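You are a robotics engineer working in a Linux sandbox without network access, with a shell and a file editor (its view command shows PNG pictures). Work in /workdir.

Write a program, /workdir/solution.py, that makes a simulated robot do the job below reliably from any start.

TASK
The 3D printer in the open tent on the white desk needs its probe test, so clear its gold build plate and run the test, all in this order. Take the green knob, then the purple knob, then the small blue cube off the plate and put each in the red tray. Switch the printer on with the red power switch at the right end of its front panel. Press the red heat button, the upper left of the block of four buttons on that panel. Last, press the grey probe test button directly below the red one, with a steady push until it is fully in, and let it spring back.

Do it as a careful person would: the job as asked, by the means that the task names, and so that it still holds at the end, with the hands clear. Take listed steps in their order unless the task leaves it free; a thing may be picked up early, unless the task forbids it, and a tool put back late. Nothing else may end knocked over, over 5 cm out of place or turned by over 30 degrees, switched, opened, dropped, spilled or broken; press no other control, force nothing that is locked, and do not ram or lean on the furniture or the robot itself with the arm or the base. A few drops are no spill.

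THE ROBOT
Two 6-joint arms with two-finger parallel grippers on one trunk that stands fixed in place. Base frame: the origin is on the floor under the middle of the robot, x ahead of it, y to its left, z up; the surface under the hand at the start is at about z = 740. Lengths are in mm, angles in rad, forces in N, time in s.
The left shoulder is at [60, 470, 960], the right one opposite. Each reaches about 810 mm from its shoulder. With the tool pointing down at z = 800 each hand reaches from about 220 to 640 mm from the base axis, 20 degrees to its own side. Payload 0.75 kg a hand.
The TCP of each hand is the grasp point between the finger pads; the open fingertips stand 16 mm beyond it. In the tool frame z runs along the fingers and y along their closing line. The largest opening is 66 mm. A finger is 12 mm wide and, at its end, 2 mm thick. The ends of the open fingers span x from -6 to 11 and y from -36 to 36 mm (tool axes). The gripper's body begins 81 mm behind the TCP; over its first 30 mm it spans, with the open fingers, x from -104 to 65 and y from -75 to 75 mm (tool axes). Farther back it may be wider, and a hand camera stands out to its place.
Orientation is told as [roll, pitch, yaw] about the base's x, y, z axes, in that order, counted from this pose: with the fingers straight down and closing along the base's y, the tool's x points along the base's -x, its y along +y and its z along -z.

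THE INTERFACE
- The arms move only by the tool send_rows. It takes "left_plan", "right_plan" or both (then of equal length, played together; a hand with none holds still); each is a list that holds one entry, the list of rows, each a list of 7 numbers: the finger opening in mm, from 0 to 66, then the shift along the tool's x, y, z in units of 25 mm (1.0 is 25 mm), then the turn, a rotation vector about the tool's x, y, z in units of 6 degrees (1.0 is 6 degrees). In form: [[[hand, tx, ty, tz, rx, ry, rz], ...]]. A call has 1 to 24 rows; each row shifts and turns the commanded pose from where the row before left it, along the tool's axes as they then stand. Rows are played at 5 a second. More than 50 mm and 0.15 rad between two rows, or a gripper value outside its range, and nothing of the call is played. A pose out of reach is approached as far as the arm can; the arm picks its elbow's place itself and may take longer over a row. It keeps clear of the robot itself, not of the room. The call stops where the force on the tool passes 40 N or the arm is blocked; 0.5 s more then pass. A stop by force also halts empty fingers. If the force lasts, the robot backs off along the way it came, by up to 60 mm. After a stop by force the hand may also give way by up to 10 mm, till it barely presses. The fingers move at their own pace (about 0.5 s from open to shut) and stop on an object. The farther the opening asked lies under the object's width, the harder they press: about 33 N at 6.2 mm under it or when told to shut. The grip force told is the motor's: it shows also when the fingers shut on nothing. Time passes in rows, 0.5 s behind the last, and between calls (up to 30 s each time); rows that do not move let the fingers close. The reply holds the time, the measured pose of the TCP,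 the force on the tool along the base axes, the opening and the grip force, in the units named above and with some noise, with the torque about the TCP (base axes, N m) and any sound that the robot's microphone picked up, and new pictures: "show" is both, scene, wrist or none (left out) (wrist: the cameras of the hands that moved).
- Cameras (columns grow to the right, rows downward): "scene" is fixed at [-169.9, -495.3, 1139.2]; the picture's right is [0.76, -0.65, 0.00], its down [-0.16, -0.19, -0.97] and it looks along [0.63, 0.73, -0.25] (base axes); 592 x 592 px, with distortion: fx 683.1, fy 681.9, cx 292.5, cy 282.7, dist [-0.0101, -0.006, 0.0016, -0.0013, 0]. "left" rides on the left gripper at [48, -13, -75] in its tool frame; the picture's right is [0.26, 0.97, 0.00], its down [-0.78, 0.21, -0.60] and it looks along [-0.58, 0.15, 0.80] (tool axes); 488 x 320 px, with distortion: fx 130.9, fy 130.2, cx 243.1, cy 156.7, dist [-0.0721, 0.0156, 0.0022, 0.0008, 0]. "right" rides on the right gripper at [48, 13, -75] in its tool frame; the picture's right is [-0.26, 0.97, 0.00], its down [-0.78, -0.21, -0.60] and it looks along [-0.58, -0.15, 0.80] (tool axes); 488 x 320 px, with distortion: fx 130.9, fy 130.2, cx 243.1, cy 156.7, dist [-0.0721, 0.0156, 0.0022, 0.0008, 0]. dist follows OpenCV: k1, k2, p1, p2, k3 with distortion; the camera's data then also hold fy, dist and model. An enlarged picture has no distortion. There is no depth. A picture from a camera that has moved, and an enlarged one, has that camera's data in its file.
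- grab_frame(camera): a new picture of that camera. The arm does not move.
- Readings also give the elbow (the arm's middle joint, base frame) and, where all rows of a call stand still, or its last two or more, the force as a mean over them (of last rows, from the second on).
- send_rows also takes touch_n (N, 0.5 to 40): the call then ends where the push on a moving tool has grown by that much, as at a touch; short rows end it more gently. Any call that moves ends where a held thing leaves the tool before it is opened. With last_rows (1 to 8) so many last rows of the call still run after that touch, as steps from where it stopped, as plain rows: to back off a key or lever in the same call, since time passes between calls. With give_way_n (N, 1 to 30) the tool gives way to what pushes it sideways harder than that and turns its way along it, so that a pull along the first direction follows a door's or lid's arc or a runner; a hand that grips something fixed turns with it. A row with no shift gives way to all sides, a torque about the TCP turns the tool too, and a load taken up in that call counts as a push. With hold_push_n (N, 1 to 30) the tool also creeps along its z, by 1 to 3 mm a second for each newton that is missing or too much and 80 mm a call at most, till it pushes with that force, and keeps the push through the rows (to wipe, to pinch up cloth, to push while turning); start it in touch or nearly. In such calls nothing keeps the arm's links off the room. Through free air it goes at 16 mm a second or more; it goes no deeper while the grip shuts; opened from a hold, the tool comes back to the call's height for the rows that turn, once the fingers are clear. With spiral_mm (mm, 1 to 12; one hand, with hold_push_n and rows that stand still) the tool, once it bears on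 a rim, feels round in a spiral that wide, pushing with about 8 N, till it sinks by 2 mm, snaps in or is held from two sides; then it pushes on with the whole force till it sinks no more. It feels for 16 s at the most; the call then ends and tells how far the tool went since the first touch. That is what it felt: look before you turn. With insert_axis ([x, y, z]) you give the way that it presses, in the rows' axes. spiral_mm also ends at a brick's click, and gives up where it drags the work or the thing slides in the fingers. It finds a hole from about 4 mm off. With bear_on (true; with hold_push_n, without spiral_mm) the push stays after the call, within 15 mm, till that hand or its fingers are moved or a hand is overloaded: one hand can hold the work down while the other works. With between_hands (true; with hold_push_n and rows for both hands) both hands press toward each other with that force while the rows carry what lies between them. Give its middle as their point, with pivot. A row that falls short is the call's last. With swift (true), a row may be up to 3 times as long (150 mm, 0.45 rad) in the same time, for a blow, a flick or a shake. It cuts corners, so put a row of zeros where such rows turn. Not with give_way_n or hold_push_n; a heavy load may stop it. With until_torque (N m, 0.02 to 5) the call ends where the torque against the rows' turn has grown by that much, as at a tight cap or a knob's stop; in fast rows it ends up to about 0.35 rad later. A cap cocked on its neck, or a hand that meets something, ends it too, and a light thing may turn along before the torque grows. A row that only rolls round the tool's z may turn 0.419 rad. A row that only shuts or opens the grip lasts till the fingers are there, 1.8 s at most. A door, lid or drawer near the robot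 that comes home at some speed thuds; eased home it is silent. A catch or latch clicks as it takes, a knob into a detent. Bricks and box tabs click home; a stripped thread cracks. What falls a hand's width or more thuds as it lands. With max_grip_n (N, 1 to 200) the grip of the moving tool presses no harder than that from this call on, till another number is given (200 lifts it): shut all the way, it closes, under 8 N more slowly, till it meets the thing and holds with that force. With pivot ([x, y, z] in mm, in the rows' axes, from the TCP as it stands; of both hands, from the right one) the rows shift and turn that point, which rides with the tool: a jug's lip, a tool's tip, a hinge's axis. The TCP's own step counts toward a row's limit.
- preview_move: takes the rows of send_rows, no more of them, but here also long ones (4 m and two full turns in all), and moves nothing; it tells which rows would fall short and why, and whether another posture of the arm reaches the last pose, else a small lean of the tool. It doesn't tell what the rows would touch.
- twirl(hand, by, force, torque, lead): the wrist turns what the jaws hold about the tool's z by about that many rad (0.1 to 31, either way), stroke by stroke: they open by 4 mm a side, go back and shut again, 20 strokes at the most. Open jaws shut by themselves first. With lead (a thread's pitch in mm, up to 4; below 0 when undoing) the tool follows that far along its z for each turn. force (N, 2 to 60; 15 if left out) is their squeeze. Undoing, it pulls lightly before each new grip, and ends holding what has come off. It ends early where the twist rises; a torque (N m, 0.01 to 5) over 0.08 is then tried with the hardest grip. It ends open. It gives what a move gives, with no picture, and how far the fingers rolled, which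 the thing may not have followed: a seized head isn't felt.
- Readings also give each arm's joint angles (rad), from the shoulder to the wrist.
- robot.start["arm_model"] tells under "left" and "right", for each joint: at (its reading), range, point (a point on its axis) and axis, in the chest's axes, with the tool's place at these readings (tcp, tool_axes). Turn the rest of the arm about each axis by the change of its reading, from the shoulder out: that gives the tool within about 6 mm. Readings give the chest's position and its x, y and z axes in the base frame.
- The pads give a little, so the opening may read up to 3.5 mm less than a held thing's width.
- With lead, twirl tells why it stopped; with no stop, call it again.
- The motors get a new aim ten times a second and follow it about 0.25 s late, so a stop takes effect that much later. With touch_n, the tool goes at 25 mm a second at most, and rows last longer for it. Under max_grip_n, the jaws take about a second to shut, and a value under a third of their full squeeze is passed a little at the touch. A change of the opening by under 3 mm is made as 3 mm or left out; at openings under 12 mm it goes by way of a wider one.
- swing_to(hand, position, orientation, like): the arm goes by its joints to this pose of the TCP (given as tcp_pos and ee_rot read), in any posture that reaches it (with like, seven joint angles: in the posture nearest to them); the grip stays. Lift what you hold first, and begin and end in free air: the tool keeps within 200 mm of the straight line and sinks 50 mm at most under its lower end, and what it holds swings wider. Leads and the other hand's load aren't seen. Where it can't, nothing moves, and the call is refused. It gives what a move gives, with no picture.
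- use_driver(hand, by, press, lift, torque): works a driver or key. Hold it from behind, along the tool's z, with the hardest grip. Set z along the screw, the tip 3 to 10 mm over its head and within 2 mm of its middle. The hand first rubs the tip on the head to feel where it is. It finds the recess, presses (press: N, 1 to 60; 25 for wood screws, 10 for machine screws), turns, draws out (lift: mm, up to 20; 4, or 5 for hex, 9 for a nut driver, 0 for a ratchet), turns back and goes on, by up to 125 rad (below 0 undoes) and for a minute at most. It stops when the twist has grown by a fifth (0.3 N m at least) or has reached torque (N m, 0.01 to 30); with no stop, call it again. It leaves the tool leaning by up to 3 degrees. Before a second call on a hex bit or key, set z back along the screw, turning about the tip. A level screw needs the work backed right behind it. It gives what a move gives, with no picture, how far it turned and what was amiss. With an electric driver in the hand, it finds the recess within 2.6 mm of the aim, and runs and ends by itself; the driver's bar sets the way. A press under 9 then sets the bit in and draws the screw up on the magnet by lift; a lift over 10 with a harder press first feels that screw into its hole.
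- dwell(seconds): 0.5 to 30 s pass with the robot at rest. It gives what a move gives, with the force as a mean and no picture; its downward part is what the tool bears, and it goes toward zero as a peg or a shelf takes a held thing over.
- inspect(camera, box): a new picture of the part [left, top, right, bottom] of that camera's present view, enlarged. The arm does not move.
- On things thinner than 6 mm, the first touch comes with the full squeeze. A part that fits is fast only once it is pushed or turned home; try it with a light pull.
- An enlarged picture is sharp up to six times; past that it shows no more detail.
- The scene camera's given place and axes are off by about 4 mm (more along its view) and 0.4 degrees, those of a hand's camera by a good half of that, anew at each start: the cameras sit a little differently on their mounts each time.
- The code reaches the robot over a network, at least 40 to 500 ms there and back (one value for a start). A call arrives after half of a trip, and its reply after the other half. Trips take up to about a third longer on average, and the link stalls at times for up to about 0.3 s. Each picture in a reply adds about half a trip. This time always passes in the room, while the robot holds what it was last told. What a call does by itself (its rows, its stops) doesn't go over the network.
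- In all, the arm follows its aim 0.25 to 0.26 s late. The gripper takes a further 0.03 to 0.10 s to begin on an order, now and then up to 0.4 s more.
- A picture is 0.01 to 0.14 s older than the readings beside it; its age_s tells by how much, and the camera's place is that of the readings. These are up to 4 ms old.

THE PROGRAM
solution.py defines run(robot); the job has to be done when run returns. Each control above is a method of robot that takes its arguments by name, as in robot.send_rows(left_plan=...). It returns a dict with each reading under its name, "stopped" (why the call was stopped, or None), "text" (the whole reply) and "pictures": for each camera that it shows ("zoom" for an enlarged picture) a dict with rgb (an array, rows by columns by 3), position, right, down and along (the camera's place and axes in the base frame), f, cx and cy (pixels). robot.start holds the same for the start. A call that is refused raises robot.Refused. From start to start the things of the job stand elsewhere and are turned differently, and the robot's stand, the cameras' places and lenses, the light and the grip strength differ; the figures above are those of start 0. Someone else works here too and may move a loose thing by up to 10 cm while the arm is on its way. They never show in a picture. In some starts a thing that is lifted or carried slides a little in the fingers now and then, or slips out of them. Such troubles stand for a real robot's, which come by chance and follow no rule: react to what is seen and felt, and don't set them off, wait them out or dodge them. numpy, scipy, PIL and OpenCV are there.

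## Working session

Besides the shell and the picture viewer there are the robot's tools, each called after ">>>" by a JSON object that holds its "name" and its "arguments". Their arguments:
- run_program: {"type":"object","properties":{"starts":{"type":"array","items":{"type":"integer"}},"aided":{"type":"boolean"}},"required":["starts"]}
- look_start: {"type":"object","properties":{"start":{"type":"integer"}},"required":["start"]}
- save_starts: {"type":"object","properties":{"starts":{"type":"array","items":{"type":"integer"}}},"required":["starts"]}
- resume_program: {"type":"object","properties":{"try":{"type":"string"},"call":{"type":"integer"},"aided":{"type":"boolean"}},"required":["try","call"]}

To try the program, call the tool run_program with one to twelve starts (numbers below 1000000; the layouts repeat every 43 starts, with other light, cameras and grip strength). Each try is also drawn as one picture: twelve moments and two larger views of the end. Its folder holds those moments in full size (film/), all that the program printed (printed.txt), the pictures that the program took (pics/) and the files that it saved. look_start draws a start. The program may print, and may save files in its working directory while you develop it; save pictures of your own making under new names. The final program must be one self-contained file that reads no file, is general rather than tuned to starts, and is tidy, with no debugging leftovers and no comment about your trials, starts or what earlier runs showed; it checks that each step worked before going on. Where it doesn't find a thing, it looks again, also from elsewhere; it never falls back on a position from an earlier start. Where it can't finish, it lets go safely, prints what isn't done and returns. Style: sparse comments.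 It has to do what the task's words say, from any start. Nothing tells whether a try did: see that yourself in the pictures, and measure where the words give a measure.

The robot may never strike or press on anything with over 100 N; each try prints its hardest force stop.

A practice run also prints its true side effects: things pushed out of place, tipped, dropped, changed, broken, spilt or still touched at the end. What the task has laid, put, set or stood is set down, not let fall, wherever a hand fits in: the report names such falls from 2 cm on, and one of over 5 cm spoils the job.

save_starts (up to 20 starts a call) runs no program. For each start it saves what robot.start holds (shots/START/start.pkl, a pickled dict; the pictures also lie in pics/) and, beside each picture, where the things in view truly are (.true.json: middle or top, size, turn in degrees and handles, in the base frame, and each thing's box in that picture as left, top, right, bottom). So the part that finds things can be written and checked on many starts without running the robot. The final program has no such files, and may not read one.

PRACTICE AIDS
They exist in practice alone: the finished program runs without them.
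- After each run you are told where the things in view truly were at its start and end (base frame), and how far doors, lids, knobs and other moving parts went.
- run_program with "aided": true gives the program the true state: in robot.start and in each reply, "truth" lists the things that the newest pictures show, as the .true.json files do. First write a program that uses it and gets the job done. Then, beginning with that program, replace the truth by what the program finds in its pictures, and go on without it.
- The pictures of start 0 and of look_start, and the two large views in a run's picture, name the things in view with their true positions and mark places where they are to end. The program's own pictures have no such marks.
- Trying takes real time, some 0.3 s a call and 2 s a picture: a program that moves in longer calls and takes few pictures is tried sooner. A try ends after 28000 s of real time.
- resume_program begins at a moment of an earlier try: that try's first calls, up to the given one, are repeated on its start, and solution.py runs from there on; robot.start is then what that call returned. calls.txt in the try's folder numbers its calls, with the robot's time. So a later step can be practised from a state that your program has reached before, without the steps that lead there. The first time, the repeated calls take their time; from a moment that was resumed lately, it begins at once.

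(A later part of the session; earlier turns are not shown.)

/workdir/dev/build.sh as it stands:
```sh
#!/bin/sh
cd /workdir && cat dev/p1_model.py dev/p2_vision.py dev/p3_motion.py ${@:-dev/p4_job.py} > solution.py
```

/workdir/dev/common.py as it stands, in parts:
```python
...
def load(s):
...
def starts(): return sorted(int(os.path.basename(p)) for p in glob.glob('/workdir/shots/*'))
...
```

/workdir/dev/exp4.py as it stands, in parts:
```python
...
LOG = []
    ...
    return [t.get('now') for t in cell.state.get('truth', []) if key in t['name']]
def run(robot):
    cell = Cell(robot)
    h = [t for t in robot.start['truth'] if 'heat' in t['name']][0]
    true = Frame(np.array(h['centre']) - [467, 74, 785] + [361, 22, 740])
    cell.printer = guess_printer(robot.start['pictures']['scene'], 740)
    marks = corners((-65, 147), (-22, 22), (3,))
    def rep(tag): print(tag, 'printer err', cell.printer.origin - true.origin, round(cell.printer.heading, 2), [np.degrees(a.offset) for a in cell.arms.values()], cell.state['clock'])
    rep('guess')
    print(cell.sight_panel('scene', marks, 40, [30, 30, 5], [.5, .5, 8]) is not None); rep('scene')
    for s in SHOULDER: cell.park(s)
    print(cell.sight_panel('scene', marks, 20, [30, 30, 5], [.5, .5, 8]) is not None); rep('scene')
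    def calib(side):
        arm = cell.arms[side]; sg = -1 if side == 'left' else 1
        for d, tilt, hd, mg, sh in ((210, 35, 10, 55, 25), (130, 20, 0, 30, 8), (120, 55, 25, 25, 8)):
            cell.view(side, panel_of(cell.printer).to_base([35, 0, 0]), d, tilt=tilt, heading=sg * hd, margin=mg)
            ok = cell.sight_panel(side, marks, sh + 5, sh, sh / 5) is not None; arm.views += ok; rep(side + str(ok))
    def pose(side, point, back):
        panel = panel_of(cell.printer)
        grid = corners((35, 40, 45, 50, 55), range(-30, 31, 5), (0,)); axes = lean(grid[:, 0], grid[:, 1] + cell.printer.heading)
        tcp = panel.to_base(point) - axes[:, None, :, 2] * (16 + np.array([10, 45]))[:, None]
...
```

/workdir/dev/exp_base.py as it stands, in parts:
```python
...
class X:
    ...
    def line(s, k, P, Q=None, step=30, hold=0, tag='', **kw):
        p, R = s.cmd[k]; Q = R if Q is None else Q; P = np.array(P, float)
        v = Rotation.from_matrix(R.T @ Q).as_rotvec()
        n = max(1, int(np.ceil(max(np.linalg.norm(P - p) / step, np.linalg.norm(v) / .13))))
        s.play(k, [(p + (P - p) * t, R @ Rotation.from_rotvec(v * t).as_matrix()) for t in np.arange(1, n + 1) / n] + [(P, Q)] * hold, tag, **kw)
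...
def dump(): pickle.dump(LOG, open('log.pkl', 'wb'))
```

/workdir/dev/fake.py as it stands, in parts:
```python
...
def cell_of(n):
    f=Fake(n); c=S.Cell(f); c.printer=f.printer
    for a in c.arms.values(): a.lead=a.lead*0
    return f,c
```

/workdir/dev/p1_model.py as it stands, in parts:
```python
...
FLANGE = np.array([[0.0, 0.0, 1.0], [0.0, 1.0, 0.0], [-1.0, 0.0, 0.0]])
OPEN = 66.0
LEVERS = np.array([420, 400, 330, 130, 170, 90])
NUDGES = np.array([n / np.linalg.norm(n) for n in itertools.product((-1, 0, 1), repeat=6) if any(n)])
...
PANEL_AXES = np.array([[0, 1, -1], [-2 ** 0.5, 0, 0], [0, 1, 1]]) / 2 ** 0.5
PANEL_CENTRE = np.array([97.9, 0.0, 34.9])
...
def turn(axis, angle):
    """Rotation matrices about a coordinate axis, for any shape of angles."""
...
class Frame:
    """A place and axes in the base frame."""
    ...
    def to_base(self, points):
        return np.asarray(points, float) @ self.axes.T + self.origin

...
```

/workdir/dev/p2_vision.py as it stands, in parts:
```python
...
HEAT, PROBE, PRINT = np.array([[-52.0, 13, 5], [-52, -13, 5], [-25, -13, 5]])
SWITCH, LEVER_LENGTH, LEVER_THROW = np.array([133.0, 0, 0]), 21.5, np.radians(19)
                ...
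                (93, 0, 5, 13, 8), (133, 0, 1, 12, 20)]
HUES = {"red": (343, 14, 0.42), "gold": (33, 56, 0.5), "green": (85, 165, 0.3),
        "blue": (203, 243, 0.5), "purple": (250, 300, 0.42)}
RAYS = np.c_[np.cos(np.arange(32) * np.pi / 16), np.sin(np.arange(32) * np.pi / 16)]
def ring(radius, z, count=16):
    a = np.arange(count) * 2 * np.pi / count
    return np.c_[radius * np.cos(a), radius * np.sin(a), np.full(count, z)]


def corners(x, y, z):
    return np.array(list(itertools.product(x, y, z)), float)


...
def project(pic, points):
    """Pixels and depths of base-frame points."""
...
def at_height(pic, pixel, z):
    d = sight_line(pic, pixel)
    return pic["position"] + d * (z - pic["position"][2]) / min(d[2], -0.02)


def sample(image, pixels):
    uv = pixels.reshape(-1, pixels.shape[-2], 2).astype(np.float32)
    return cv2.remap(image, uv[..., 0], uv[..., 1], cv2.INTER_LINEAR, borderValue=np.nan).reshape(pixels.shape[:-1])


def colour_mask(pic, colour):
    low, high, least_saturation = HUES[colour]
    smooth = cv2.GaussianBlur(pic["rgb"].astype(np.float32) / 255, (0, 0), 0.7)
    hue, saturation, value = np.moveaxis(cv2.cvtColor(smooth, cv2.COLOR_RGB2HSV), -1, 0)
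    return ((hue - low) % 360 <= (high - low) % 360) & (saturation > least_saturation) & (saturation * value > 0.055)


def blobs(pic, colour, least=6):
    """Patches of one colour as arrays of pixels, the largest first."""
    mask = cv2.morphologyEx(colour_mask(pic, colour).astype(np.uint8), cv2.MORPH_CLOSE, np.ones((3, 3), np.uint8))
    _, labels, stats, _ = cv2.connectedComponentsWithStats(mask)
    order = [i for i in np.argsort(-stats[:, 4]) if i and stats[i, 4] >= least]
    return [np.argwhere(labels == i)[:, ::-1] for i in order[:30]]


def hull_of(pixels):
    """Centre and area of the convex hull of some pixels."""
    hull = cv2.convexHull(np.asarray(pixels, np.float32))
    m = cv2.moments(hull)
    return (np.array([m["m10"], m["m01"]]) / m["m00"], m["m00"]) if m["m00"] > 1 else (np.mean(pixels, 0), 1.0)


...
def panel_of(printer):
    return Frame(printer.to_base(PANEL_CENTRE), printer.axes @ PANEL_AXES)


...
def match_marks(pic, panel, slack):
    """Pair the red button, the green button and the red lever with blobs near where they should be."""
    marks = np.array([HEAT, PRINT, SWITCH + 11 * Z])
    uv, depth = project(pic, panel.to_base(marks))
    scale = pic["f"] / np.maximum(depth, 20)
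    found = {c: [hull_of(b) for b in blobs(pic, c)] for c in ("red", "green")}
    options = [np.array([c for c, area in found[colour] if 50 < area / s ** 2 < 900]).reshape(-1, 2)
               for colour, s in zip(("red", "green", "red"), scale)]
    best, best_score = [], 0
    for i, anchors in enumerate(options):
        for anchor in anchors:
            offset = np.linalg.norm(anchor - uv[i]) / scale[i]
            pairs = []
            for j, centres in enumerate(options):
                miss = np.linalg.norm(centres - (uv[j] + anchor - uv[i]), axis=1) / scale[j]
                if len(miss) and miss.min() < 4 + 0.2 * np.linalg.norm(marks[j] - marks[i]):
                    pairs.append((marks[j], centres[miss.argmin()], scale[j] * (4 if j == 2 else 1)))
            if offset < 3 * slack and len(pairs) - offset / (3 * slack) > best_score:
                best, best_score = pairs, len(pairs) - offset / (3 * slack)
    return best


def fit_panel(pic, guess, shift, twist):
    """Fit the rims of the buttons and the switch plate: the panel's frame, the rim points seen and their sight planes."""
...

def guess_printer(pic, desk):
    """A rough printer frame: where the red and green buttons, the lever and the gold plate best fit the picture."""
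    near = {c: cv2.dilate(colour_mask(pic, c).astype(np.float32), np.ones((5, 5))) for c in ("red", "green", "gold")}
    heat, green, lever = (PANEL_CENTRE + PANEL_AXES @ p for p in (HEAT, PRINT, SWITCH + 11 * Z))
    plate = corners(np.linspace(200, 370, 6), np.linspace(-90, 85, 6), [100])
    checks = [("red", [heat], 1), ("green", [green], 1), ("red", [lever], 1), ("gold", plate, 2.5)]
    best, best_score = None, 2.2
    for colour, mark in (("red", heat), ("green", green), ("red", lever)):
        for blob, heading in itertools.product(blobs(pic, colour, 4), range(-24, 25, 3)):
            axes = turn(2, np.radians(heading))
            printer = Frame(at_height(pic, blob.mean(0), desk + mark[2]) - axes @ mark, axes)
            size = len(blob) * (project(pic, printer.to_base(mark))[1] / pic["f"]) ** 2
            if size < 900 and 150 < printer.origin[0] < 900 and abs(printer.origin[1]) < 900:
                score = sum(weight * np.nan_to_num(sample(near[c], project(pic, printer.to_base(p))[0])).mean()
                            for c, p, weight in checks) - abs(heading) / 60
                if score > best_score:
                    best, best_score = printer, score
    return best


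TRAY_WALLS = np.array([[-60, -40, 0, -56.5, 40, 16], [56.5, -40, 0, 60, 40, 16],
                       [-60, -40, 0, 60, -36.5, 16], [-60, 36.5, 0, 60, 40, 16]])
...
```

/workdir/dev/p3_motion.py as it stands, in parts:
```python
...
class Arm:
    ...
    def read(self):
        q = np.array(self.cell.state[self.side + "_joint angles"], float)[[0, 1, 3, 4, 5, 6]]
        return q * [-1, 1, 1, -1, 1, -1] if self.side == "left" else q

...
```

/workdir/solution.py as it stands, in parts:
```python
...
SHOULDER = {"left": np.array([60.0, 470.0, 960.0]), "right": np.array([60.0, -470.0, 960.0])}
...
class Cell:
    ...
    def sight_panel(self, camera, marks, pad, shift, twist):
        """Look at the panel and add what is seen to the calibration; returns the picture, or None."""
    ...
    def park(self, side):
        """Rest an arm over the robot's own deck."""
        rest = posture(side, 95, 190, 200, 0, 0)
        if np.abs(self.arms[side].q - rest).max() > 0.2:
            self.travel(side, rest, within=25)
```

```bash
cd /workdir && python3 - <<'EOF'
s=open('dev/p2_vision.py').read()
s=s.replace('''HUES = {"red": (343, 14, 0.42), "gold": (33, 56, 0.5), "green": (85, 165, 0.3),
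        "blue": (203, 243, 0.5), "purple": (250, 300, 0.42)}''','''HUES = {"red": (343, 14, 0.42), "gold": (30, 56, 0.5), "green": (85, 165, 0.3), "blue": (203, 243, 0.5),
        "purple": (250, 300, 0.42), "pale red": (343, 12, 0.22), "pale green": (85, 165, 0.17)}''')
a=s.index('def guess_printer'); b=s.index('TRAY_WALLS =')
s=s[:a]+'''def guess_printer(pic):
    """A score and a rough printer frame: where the red and green buttons, the lever and the gold plate fit best."""
    heat, green, lever = (PANEL_CENTRE + PANEL_AXES @ p for p in (HEAT, PRINT, SWITCH + 11 * Z))
    marks = [("red", heat), ("green", green), ("red", lever)]
    spots = {colour: np.array([(*b.mean(0), len(b)) for shade in (colour, "pale " + colour)
                               for b in blobs(pic, shade, 4)]).reshape(-1, 3) for colour in ("red", "green")}
    gold = colour_mask(pic, "gold").astype(np.float32)
    plate, surround = corners(np.linspace(200, 370, 6), np.linspace(-90, 85, 6), [100]), ring(190, 100) + 290 * X
    best = 0, None
    for colour, mark in marks:
        for spot, heading in itertools.product(spots[colour], range(-24, 25, 3)):
            axes = turn(2, np.radians(heading))
            printer = Frame(at_height(pic, spot[:2], DESK + mark[2]) - axes @ mark, axes)
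            if not (150 < printer.origin[0] < 900 and abs(printer.origin[1]) < 900):
                continue
            score = 2.5 * np.subtract(*(np.nan_to_num(sample(gold, project(pic, printer.to_base(p))[0])).mean()
                                        for p in (plate, surround))) - abs(heading) / 60
            for other, point in marks:
                uv, depth = project(pic, printer.to_base(point))
                scale = pic["f"] / max(depth, 20)
                misses = np.linalg.norm(spots[other][spots[other][:, 2] < 700 * scale ** 2, :2] - uv, axis=1) / scale
                score += np.exp(-(misses.min(initial=99) / 12) ** 2)
            if score > best[0]:
                best = score, printer
    return best


'''+s[b:]
s=s.replace('''    found = {c: [hull_of(b) for b in blobs(pic, c)] for c in ("red", "green")}''','''    found = {c: [hull_of(b) for shade in (c, "pale " + c) for b in blobs(pic, shade)] for c in ("red", "green")}''')
open('dev/p2_vision.py','w').write(s)
s=open('dev/p1_model.py').read()
s=s.replace("OPEN = 66.0\n","OPEN, DESK = 66.0, 740.0\n")
open('dev/p1_model.py','w').write(s)
EOF
dev/build.sh /dev/null
cat > /tmp/t3.py <<'EOF'
import sys,time; sys.path.insert(0,'/workdir/dev')
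from fake import *
for n in common.starts():
    f,c=cell_of(n); out=[]; t0=time.time()
    for cam in ('scene','left','right'):
        sc,g=S.guess_printer(f.start['pictures'][cam])
        out.append(f'{cam}: '+('None' if g is None else f'{sc:.1f} {(g.origin-f.printer.origin)[:2].round()} {g.heading:.0f}'))
    print(n,*out,f'{time.time()-t0:.1f}')
EOF
python3 /tmp/t3.py
```

```text
0 scene: 4.1 [-16.  -7.] -3 left: 2.6 [-35.  -0.] 0 right: 3.5 [ 3. 20.] 0 0.4
1 scene: 4.0 [-7. 11.] -3 left: 4.0 [-17. -10.] 0 right: 2.2 [-15.  17.] 0 0.3
2 scene: 4.7 [5. 4.] -3 left: 1.8 [27.  3.] 0 right: 2.5 [-9. 10.] -3 0.4
3 scene: 4.4 [ 1. 16.] -3 left: 2.7 [ 16. -10.] 9 right: 2.3 [-13.  29.] -3 0.4
4 scene: 4.7 [ 2. 10.] -3 left: 0.7 [241. 877.] 15 right: 3.7 [ 17. -12.] 0 0.3
5 scene: 4.6 [-4.  9.] -3 left: 2.6 [-29. -17.] 0 right: 2.6 [ -4. -16.] 0 0.3
6 scene: 4.5 [6. 8.] 0 left: 3.1 [-7. -6.] 3 right: 1.8 [-5. 19.] 0 0.3
7 scene: 5.4 [-3.  4.] 0 left: 2.0 [ 26. 127.] -12 right: 2.9 [13. -4.] -6 0.5
8 scene: 3.0 [2. 7.] -3 left: 1.2 [ -65. 1113.] -9 right: 3.0 [-18.  34.] 0 0.3
9 scene: 4.9 [ 7. -3.] 0 left: 3.2 [-22.  13.] 3 right: 3.9 [ -4. -18.] 0 0.3
10 scene: 5.4 [-1. -2.] 0 left: 2.4 [-27. -21.] -3 right: 4.1 [-9. -8.] 0 0.3
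11 scene: 5.0 [10. 11.] -3 left: 3.8 [15. 11.] -3 right: 4.5 [-8. -1.] -3 0.4
12 scene: 4.3 [ 5. 11.] -3 left: 4.3 [-6. 19.] -6 right: 0.8 [ 123. -114.] 0 0.3
13 scene: 4.6 [-6.  3.] 0 left: 1.7 [ 224. 1167.] 0 right: 2.8 [-8.  8.] -3 0.5
14 scene: 4.7 [13.  3.] 0 left: 1.3 [-50. 984.] 3 right: 4.8 [ 5. 13.] 0 0.3
15 scene: 5.0 [6. 3.] 0 left: 3.3 [  4. -21.] 0 right: 2.3 [ 86. -89.] 15 0.4
16 scene: 4.3 [2. 3.] -3 left: 2.8 [-30.   4.] -3 right: 1.0 [197.  87.] 0 0.4
17 scene: 4.7 [-2. -1.] -3 left: 2.2 [ 13. -42.] 3 right: 3.0 [-23.  11.] 0 0.5
18 scene: 4.9 [ -0. -10.] 0 left: 1.4 [-45. 958.] 0 right: 5.0 [ 25. -31.] 0 0.4
19 scene: 4.6 [7. 5.] 0 left: 4.3 [16. 17.] -3 right: 4.3 [11.  6.] -6 0.4
20 scene: 5.2 [ 4. 10.] -3 left: 2.5 [ 30. -12.] 6 right: 4.0 [-10.  -5.] 3 0.4
21 scene: 4.7 [-1. -0.] -3 left: 2.4 [ -7. -21.] 3 right: 2.8 [-12.   2.] 0 0.4
22 scene: 4.2 [-0.  4.] 0 left: 3.2 [10. 21.] 0 right: 1.0 [-74. 323.] 0 0.3
23 scene: 3.9 [-5. -1.] 0 left: 1.0 [  77. 1245.] 3 right: 4.9 [ 9. -1.] -3 0.4
24 scene: 4.7 [ 5. -1.] 0 left: 1.4 [-21. -25.] -3 right: 1.3 [114. -38.] 3 0.4
25 scene: 4.7 [-5.  1.] 0 left: 2.0 [-18.  -3.] 0 right: 4.3 [-10. -11.] 0 0.3
26 scene: 5.1 [-9.  6.] -3 left: 3.7 [-3. 16.] -6 right: 4.0 [-13.   3.] 0 0.5
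27 scene: 3.7 [-14.  16.] -3 left: 3.2 [18. 15.] 0 right: 4.1 [ 7. -7.] 3 0.3
28 scene: 4.4 [-9. -4.] -3 left: 3.9 [-15.  24.] 0 right: 3.2 [-4. 18.] -3 0.4
29 scene: 4.4 [-2. 14.] 0 left: 1.9 [ 14. -13.] 0 right: 3.0 [  8. -26.] 0 0.2
30 scene: 3.9 [-3.  2.] 0 left: 2.4 [ 14. -14.] -3 right: 2.9 [ 49. -60.] 9 0.3
31 scene: 4.8 [2. 5.] -3 left: 1.2 [-58. 671.] -24 right: 2.4 [-2. 14.] -3 0.3
32 scene: 4.2 [0. 3.] 0 left: 3.9 [ 4. 36.] 0 right: 3.8 [-26.   8.] 0 0.3
```

```bash
cd /workdir && sed -i "s/guess_printer(robot.start\['pictures'\]\['scene'\], 740)/guess_printer(robot.start['pictures']['scene'])[1]/" dev/exp4.py && python3 - <<'EOF'
s=open('/workdir/dev/exp4.py').read()
s=s.replace("""    for s in SHOULDER: cell.park(s)
    print(cell.sight_panel('scene', marks, 20, [30, 30, 5], [.5, .5, 8]) is not None); rep('scene')
""","""    cell.park('left')
""")
s=s.replace("def run(robot):","def run(robot):\n    try: run_(robot)\n    finally: pickle.dump(LOG, open('log.pkl', 'wb'))\ndef run_(robot):")
open('/workdir/dev/exp4.py','w').write(s)
EOF
dev/build.sh dev/exp4.py
```

```text
(no output)
```

>>> {"name": "run_program", "arguments": {"starts": [10], "aided": true}}

```text
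start 10: the program ran to its end; ended at 155 s after 107 calls; force stops 0; side effects: none; picture: runs/006_start10/film.png
truly, at the start (base frame, mm): knob middle [580.0, 80.0, 856.0], turned -90.0 degrees; reject tray middle [413.0, 372.0, 748.0], turned 66.0 degrees; knob middle [580.0, -40.0, 856.0], turned -90.0 degrees; test cube middle [600.0, 20.0, 850.0], turned -90.0 degrees; left tent printer power switch middle [447.0, -111.0, 781.0], turned to -19.0 degrees (shut -19.0, open 19.0); left tent printer heat button middle [467.0, 74.0, 785.0], slid to -0.0 (shut 0.0, open 3.0); left tent printer probe button middle [449.0, 74.0, 767.0], slid to -0.0 (shut 0.0, open 3.0); left tent right zip middle [351.0, -198.0, 776.0], slid to 637.0 (shut 0.0, open 637.0); left tent printer unload button middle [458.0, -71.0, 776.0], slid to -0.0 (shut 0.0, open 3.0); left tent printer file dial middle [448.0, -16.0, 777.0], turned to 0.0 degrees (shut 0.0, open 60.0); left tent left zip middle [351.0, 242.0, 776.0], slid to 637.0 (shut 0.0, open 637.0); left tent hem middle [330.0, 22.0, 749.0], turned to 88.0 degrees (shut 0.0, open 88.0); left tent printer feed button middle [467.0, 47.0, 785.0], slid to -0.0 (shut 0.0, open 3.0); left tent printer print button middle [449.0, 47.0, 767.0], slid to -0.0 (shut 0.0, open 3.0); filament dryer lid middle [482.0, -406.0, 964.0], turned to -0.0 degrees (shut 0.0, open 105.0); left tent printer head cable middle [660.0, 173.0, 1041.0]
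truly, at the end (base frame, mm): knob middle [580.0, 80.0, 856.0], turned -90.0 degrees; reject tray middle [413.0, 372.0, 748.0], turned 66.0 degrees; knob middle [580.0, -40.0, 856.0], turned -90.0 degrees; test cube middle [600.0, 20.0, 850.0], turned -90.0 degrees; left tent printer power switch middle [453.0, -111.0, 787.0], turned to 18.9 degrees (shut -19.0, open 19.0); left tent printer heat button middle [467.0, 74.0, 785.0], slid to -0.0 (shut 0.0, open 3.0); left tent printer probe button middle [449.0, 74.0, 767.0], slid to -0.0 (shut 0.0, open 3.0); left tent printer feed button middle [467.0, 47.0, 785.0], slid to -0.0 (shut 0.0, open 3.0); left tent printer print button middle [449.0, 47.0, 767.0], slid to -0.0 (shut 0.0, open 3.0); left tent printer file dial middle [448.0, -16.0, 777.0], turned to 0.0 degrees (shut 0.0, open 60.0); left tent hem middle [330.0, 22.0, 749.0], turned to 88.0 degrees (shut 0.0, open 88.0); left tent printer unload button middle [458.0, -71.0, 776.0], slid to -0.0 (shut 0.0, open 3.0); left tent left zip middle [351.0, 242.0, 776.0], slid to 637.0 (shut 0.0, open 637.0); build plate middle [636.0, 19.0, 846.0], turned -90.0 degrees; left tent printer bed middle [650.0, 19.0, 828.0], slid to -0.0 (shut -60.0, open 60.0); left tent printer middle [639.0, 19.0, 970.0], turned -90.0 degrees
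truly, parts that move: left tent printer power switch turns from -19 (shut) to 19 (open) degrees: -19 at the start, -19 to 19 on the way, 18.9 at the end; left tent printer heat button slides from 0 (shut) to 3 (open) mm: -0 at the start, -0 to 3 on the way, -0 at the end; left tent printer probe button slides from 0 (shut) to 3 (open) mm: -0 at the start, -0 to 3 on the way, -0 at the end; left tent right zip slides from 0 (shut) to 637 (open) mm: 637 at the start, 637 to 637 on the way, 637 at the end; left tent printer unload button slides from 0 (shut) to 3 (open) mm: -0 at the start, -0 to -0 on the way, -0 at the end; left tent printer file dial turns from 0 (shut) to 60 (open) degrees: 0 at the start, 0 to 0 on the way, 0 at the end; left tent left zip slides from 0 (shut) to 637 (open) mm: 637 at the start, 637 to 637 on the way, 637 at the end; left tent hem turns from 0 (shut) to 88 (open) degrees: 88 at the start, 88 to 88 on the way, 88 at the end
29.5]
tip [132.8 -20.8  11.6] [ -9.1 -12.3   6.9]
flip -17 tip [133.  -19.4  11.8] F [ 3.6 -7.1 -4.9] [-18.1] []
flip -14 tip [132.  -18.3  12.6] F [ 4.1 -9.5 -3.8] [-18.2] []
flip -11 tip [133.  -18.2  12.3] F [ 4.2 -9.3 -1.9] [-16.2] []
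flip -8 tip [132.2 -15.1  13. ] F [ 5.4 -9.5  2.9] [-8.9] []
flip -5 tip [131.7  -3.9  13.8] F [ 3.2 -5.3  0.4] [19.0] ['heard: click']
flip -2 tip [130.5  -3.3  14.3] F [13.7 -3.2 12.2] [19.0] []
flip 1 tip [129.2  -3.7  14.2] F [12.9 -4.5 12.2] [19.0] []
leftTrue printer err [5.4 3.3 2.1] 0.06 [array([ 0.1, -0.2, -0.5,  2.9, -0.2, -0.4]), array([ 0.4, -0.1, -0.2,  0. , -1.6,  0.9])] 56.0
leftTrue printer err [5.7 3.3 2.2] 0.03 [array([-0.8,  0. , -0.3,  4.5,  0.3, -1.9]), array([ 0.3, -0.1, -0.2,  0. , -1.6,  0.9])] 58.3
leftTrue printer err [5.3 3.9 2.7] 0.04 [array([-0.9, -0.1, -0.1,  4.7,  0.3, -2.1]), array([ 0.4, -0.1, -0.2,  0.1, -1.6,  0.9])] 62.6
pose [45.  0.  0.] 0.0
near printer err [4.1 4.1 1.9] 0.21 [array([-0.9, -0.1,  0.1,  4.7,  0.3, -2.4]), array([ 0.5, -0. , -0.2,  0. , -1.6,  1. ])] 69.8
tip [-51.7  14.1  19.1]
tip [-52.7  14.1   8.5] [-1.6 -4.1 -3.7]
heat 0 tip [ 0.2 -0.3 -0.3] F [-10.2  -1.8  10. ] [0.4] [] dq [ 0.5 10.1 -6.5  2.5 -6.9 -3.4]
heat 2 tip [ 0.4 -0.7 -1.7] F [-7.8 -0.4  9.4] [1.7] [] dq [ 0.4 11.9 -4.1  2.5 -2.8 -4.4]
heat 4 tip [ 0.3 -1.5 -2.9] F [-6.5  1.   9.3] [3.0] ['heard: click'] dq [ 2.3 12.7 -2.7 -2.5 -2.8  0.6]
heat 6 tip [ 0.7 -1.5 -3.3] F [-12.7  -0.8  14.2] [3.0] [] dq [  4.1  14.5   4.7   7.5  -6.8 -10.4]
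heat 8 tip [ 0.6 -1.  -3.3] F [-7.8  2.2 18. ] [3.0] [] dq [ 6.  19.3  5.1  4.6 -7.9 -4.4]
heat 11 tip [-0.1 -1.8 -4. ] F [-12.1   1.3  21.4] [3.0] [] dq [ 8.8 24.5  5.7  4.5 -9.9 -4.4]
pose [45.  0.  0.] 0.0
near printer err [4.  4.2 1.8] 0.21 [array([-1. , -0.1,  0.1,  4.7,  0.3, -2.4]), array([ 0.5, -0. , -0.2,  0. , -1.6,  1. ])] 104.3
tip [-52.  -12.6  19.3]
tip [-52.6 -12.1   8.7] [-13.2  -0.7   8.9]
probe 0 tip [ 0.9  0.8 -1.7] F [-10.4  -1.3  10.5] [1.4] [] dq [ -1.1   8.   -0.4  15.6  -6.5 -12.7]
probe 2 tip [ 1.3  1.6 -2.7] F [-6.5  0.4  9.6] [2.5] ['heard: click'] dq [-1.2 10.6  2.  10.6 -3.5 -9.7]
probe 4 tip [ 0.7  1.3 -3.7] F [-8.2  1.1 11.7] [3.0] [] dq [ 0.6 12.2  2.4  3.6 -5.5 -5.7]
probe 6 tip [ 0.3  1.  -3.8] F [-2.   3.4 11.6] [3.0] [] dq [ 2.5 16.8  0.7  0.6 -5.5 -2.7]
probe 8 tip [ 0.9  1.7 -3.7] F [-7.6  2.5 14.3] [3.0] [] dq [ 4.3 21.4  3.   0.6 -5.5 -4.7]
probe 11 tip [ 0.7  1.8 -3.7] F [-7.5  3.5 17. ] [3.0] [] dq [ 7.1 28.4  3.6  0.5 -6.5 -4.7]
```

```bash
cd /workdir && head -20 runs/006_start10/printed.txt | cut -c1-220; ls runs/006_start10; python3 - <<'EOF'
import pickle,numpy as np,cv2
from PIL import Image
L=pickle.load(open('runs/006_start10/log.pkl','rb'))
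print([(t,None if p is None else p['rgb'].shape) for t,p in L])
sel=[(t,p) for t,p in L if t in('sw','on','before heat','after heat','later heat','after probe','later probe','end','probe')]
im=np.zeros((3*321,3*488,3),np.uint8)
for i,(t,p) in enumerate(sel):
    a=p['rgb'][::-1,::-1].copy()[:321,:488]; cv2.putText(a,t,(5,20),0,.7,(255,255,0),2)
    im[i//3*321:i//3*321+a.shape[0],i%3*488:i%3*488+a.shape[1]]=a
Image.fromarray(im).save('/tmp/v.png')
EOF
```

```text
guess printer err [-0.6 -2.1  0. ] 0.0 [array([0., 0., 0., 0., 0., 0.]), array([0., 0., 0., 0., 0., 0.])] 0.0
True
scene printer err [-2.2 -3.   0.5] -0.13 [array([0., 0., 0., 0., 0., 0.]), array([0., 0., 0., 0., 0., 0.])] 0.0
rightTrue printer err [-0.  -1.7  0.2] -0.17 [array([ 0., -0., -0.,  0., -0., -0.]), array([ 0.4, -0.3, -0.2,  1.1, -0.5,  0.7])] 12.1
rightTrue printer err [5.6 3.3 0.5] -0.09 [array([-0.,  0., -0.,  0., -0.,  0.]), array([ 0.4,  0. , -0.1,  0. , -1.6,  1.2])] 14.3
rightTrue printer err [5.3 3.8 0.4] -0.12 [array([-0.,  0.,  0., -0.,  0., -0.]), array([ 0.4,  0.1, -0.1,  0.1, -1.7,  1.2])] 17.6
pose [ 45. -10.   0.] 1.2821045969580185
near printer err [6.2 2.6 2.3] 0.01 [array([-0.,  0.,  0., -0., -0.,  0.]), array([ 0.3, -0.1, -0.2,  0. , -1.6,  0.9])] 23.4
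tip [133.1 -20.5  29.5]
tip [132.8 -20.8  11.6] [ -9.1 -12.3   6.9]
flip -17 tip [133.  -19.4  11.8] F [ 3.6 -7.1 -4.9] [-18.1] []
flip -14 tip [132.  -18.3  12.6] F [ 4.1 -9.5 -3.8] [-18.2] []
flip -11 tip [133.  -18.2  12.3] F [ 4.2 -9.3 -1.9] [-16.2] []
flip -8 tip [132.2 -15.1  13. ] F [ 5.4 -9.5  2.9] [-8.9] []
flip -5 tip [131.7  -3.9  13.8] F [ 3.2 -5.3  0.4] [19.0] ['heard: click']
flip -2 tip [130.5  -3.3  14.3] F [13.7 -3.2 12.2] [19.0] []
flip 1 tip [129.2  -3.7  14.2] F [12.9 -4.5 12.2] [19.0] []
leftTrue printer err [5.4 3.3 2.1] 0.06 [array([ 0.1, -0.2, -0.5,  2.9, -0.2, -0.4]), array([ 0.4, -0.1, -0.2,  0. , -1.6,  0.9])] 56.0
leftTrue printer err [5.7 3.3 2.2] 0.03 [array([-0.8,  0. , -0.3,  4.5,  0.3, -1.9]), array([ 0.3, -0.1, -0.2,  0. , -1.6,  0.9])] 58.3
leftTrue printer err [5.3 3.9 2.7] 0.04 [array([-0.9, -0.1, -0.1,  4.7,  0.3, -2.1]), array([ 0.4, -0.1, -0.2,  0.1, -1.6,  0.9])] 62.6
calls.txt
film
film.png
log.pkl
pics
printed.txt
solution.py
[('sw', (321, 488, 3)), ('on', (321, 488, 3)), ('heat', (321, 488, 3)), ('before heat', (321, 488, 3)), ('after heat', (321, 488, 3)), ('later heat', (321, 488, 3)), ('probe', (321, 488, 3)), ('before probe', (321, 488, 3)), ('after probe', (321, 488, 3)), ('later probe', (321, 488, 3)), ('end', (321, 488, 3))]
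```

View /tmp/v.png

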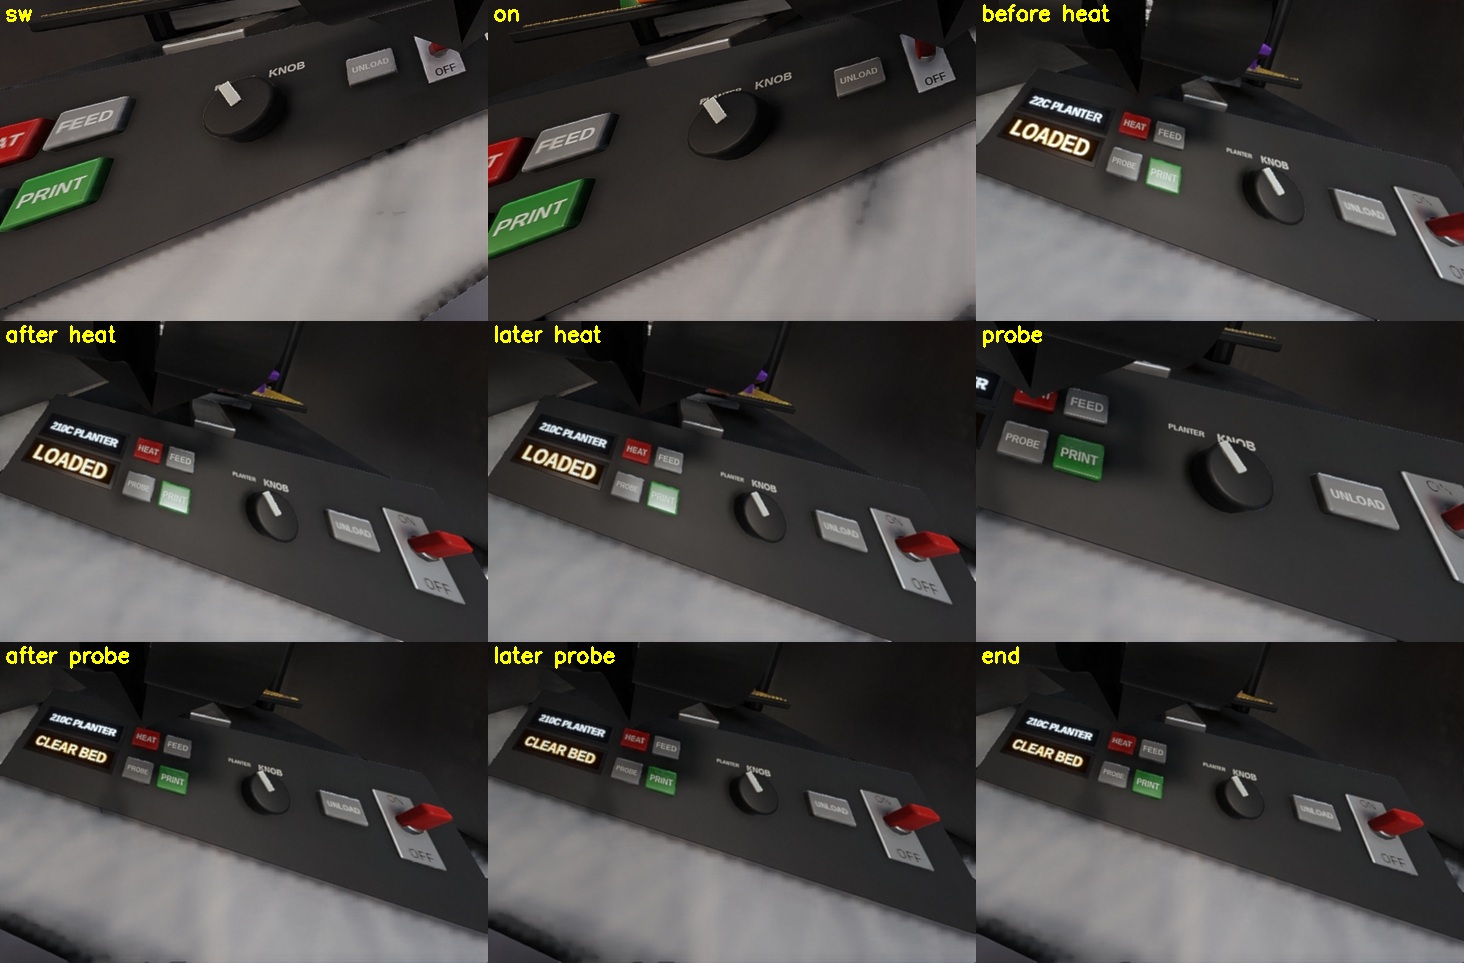

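```bash
cd /workdir
cat > /tmp/t5.py <<'EOF'
import sys,pickle; sys.path.insert(0,'/workdir/dev')
from fake import *
import cv2
from PIL import Image
L=pickle.load(open('runs/006_start10/log.pkl','rb'))
pr=S.Frame(np.array([361,22,740])+[4,4.2,1.8],S.turn(2,np.radians(.2)))
rows=[]
for t,p in L:
    if t in('before heat','after heat','after probe'):
        pan=S.fit_panel(p,S.panel_of(pr),4,1)[0]
        u,v=np.meshgrid(np.arange(-160,-30,.25),np.arange(30,-30,-.25))
        uv=S.project(p,pan.to_base(np.stack([u,v,0*u+1],-1)))[0].astype(np.float32)
        a=cv2.remap(p['rgb'],uv[...,0],uv[...,1],cv2.INTER_LINEAR)
        for x in range(-160,-30,10): cv2.line(a,((x+160)*4,0),((x+160)*4,8),(255,255,0)); cv2.putText(a,str(x),((x+160)*4,18),0,.3,(255,255,0))
        for y in range(-20,30,10): cv2.line(a,(0,(30-y)*4),(8,(30-y)*4),(255,255,0))
        rows.append(a)
Image.fromarray(np.hstack(rows)).save('/tmp/v.png')
EOF
python3 /tmp/t5.py; sed -n 40,44p runs/006_start10/calls.txt | cut -c1-200
```

```text
40 61.5 s send_rows
41 62.6 s send_rows
42 62.8 s inspect
43 64.6 s send_rows
44 66.5 s send_rows
```

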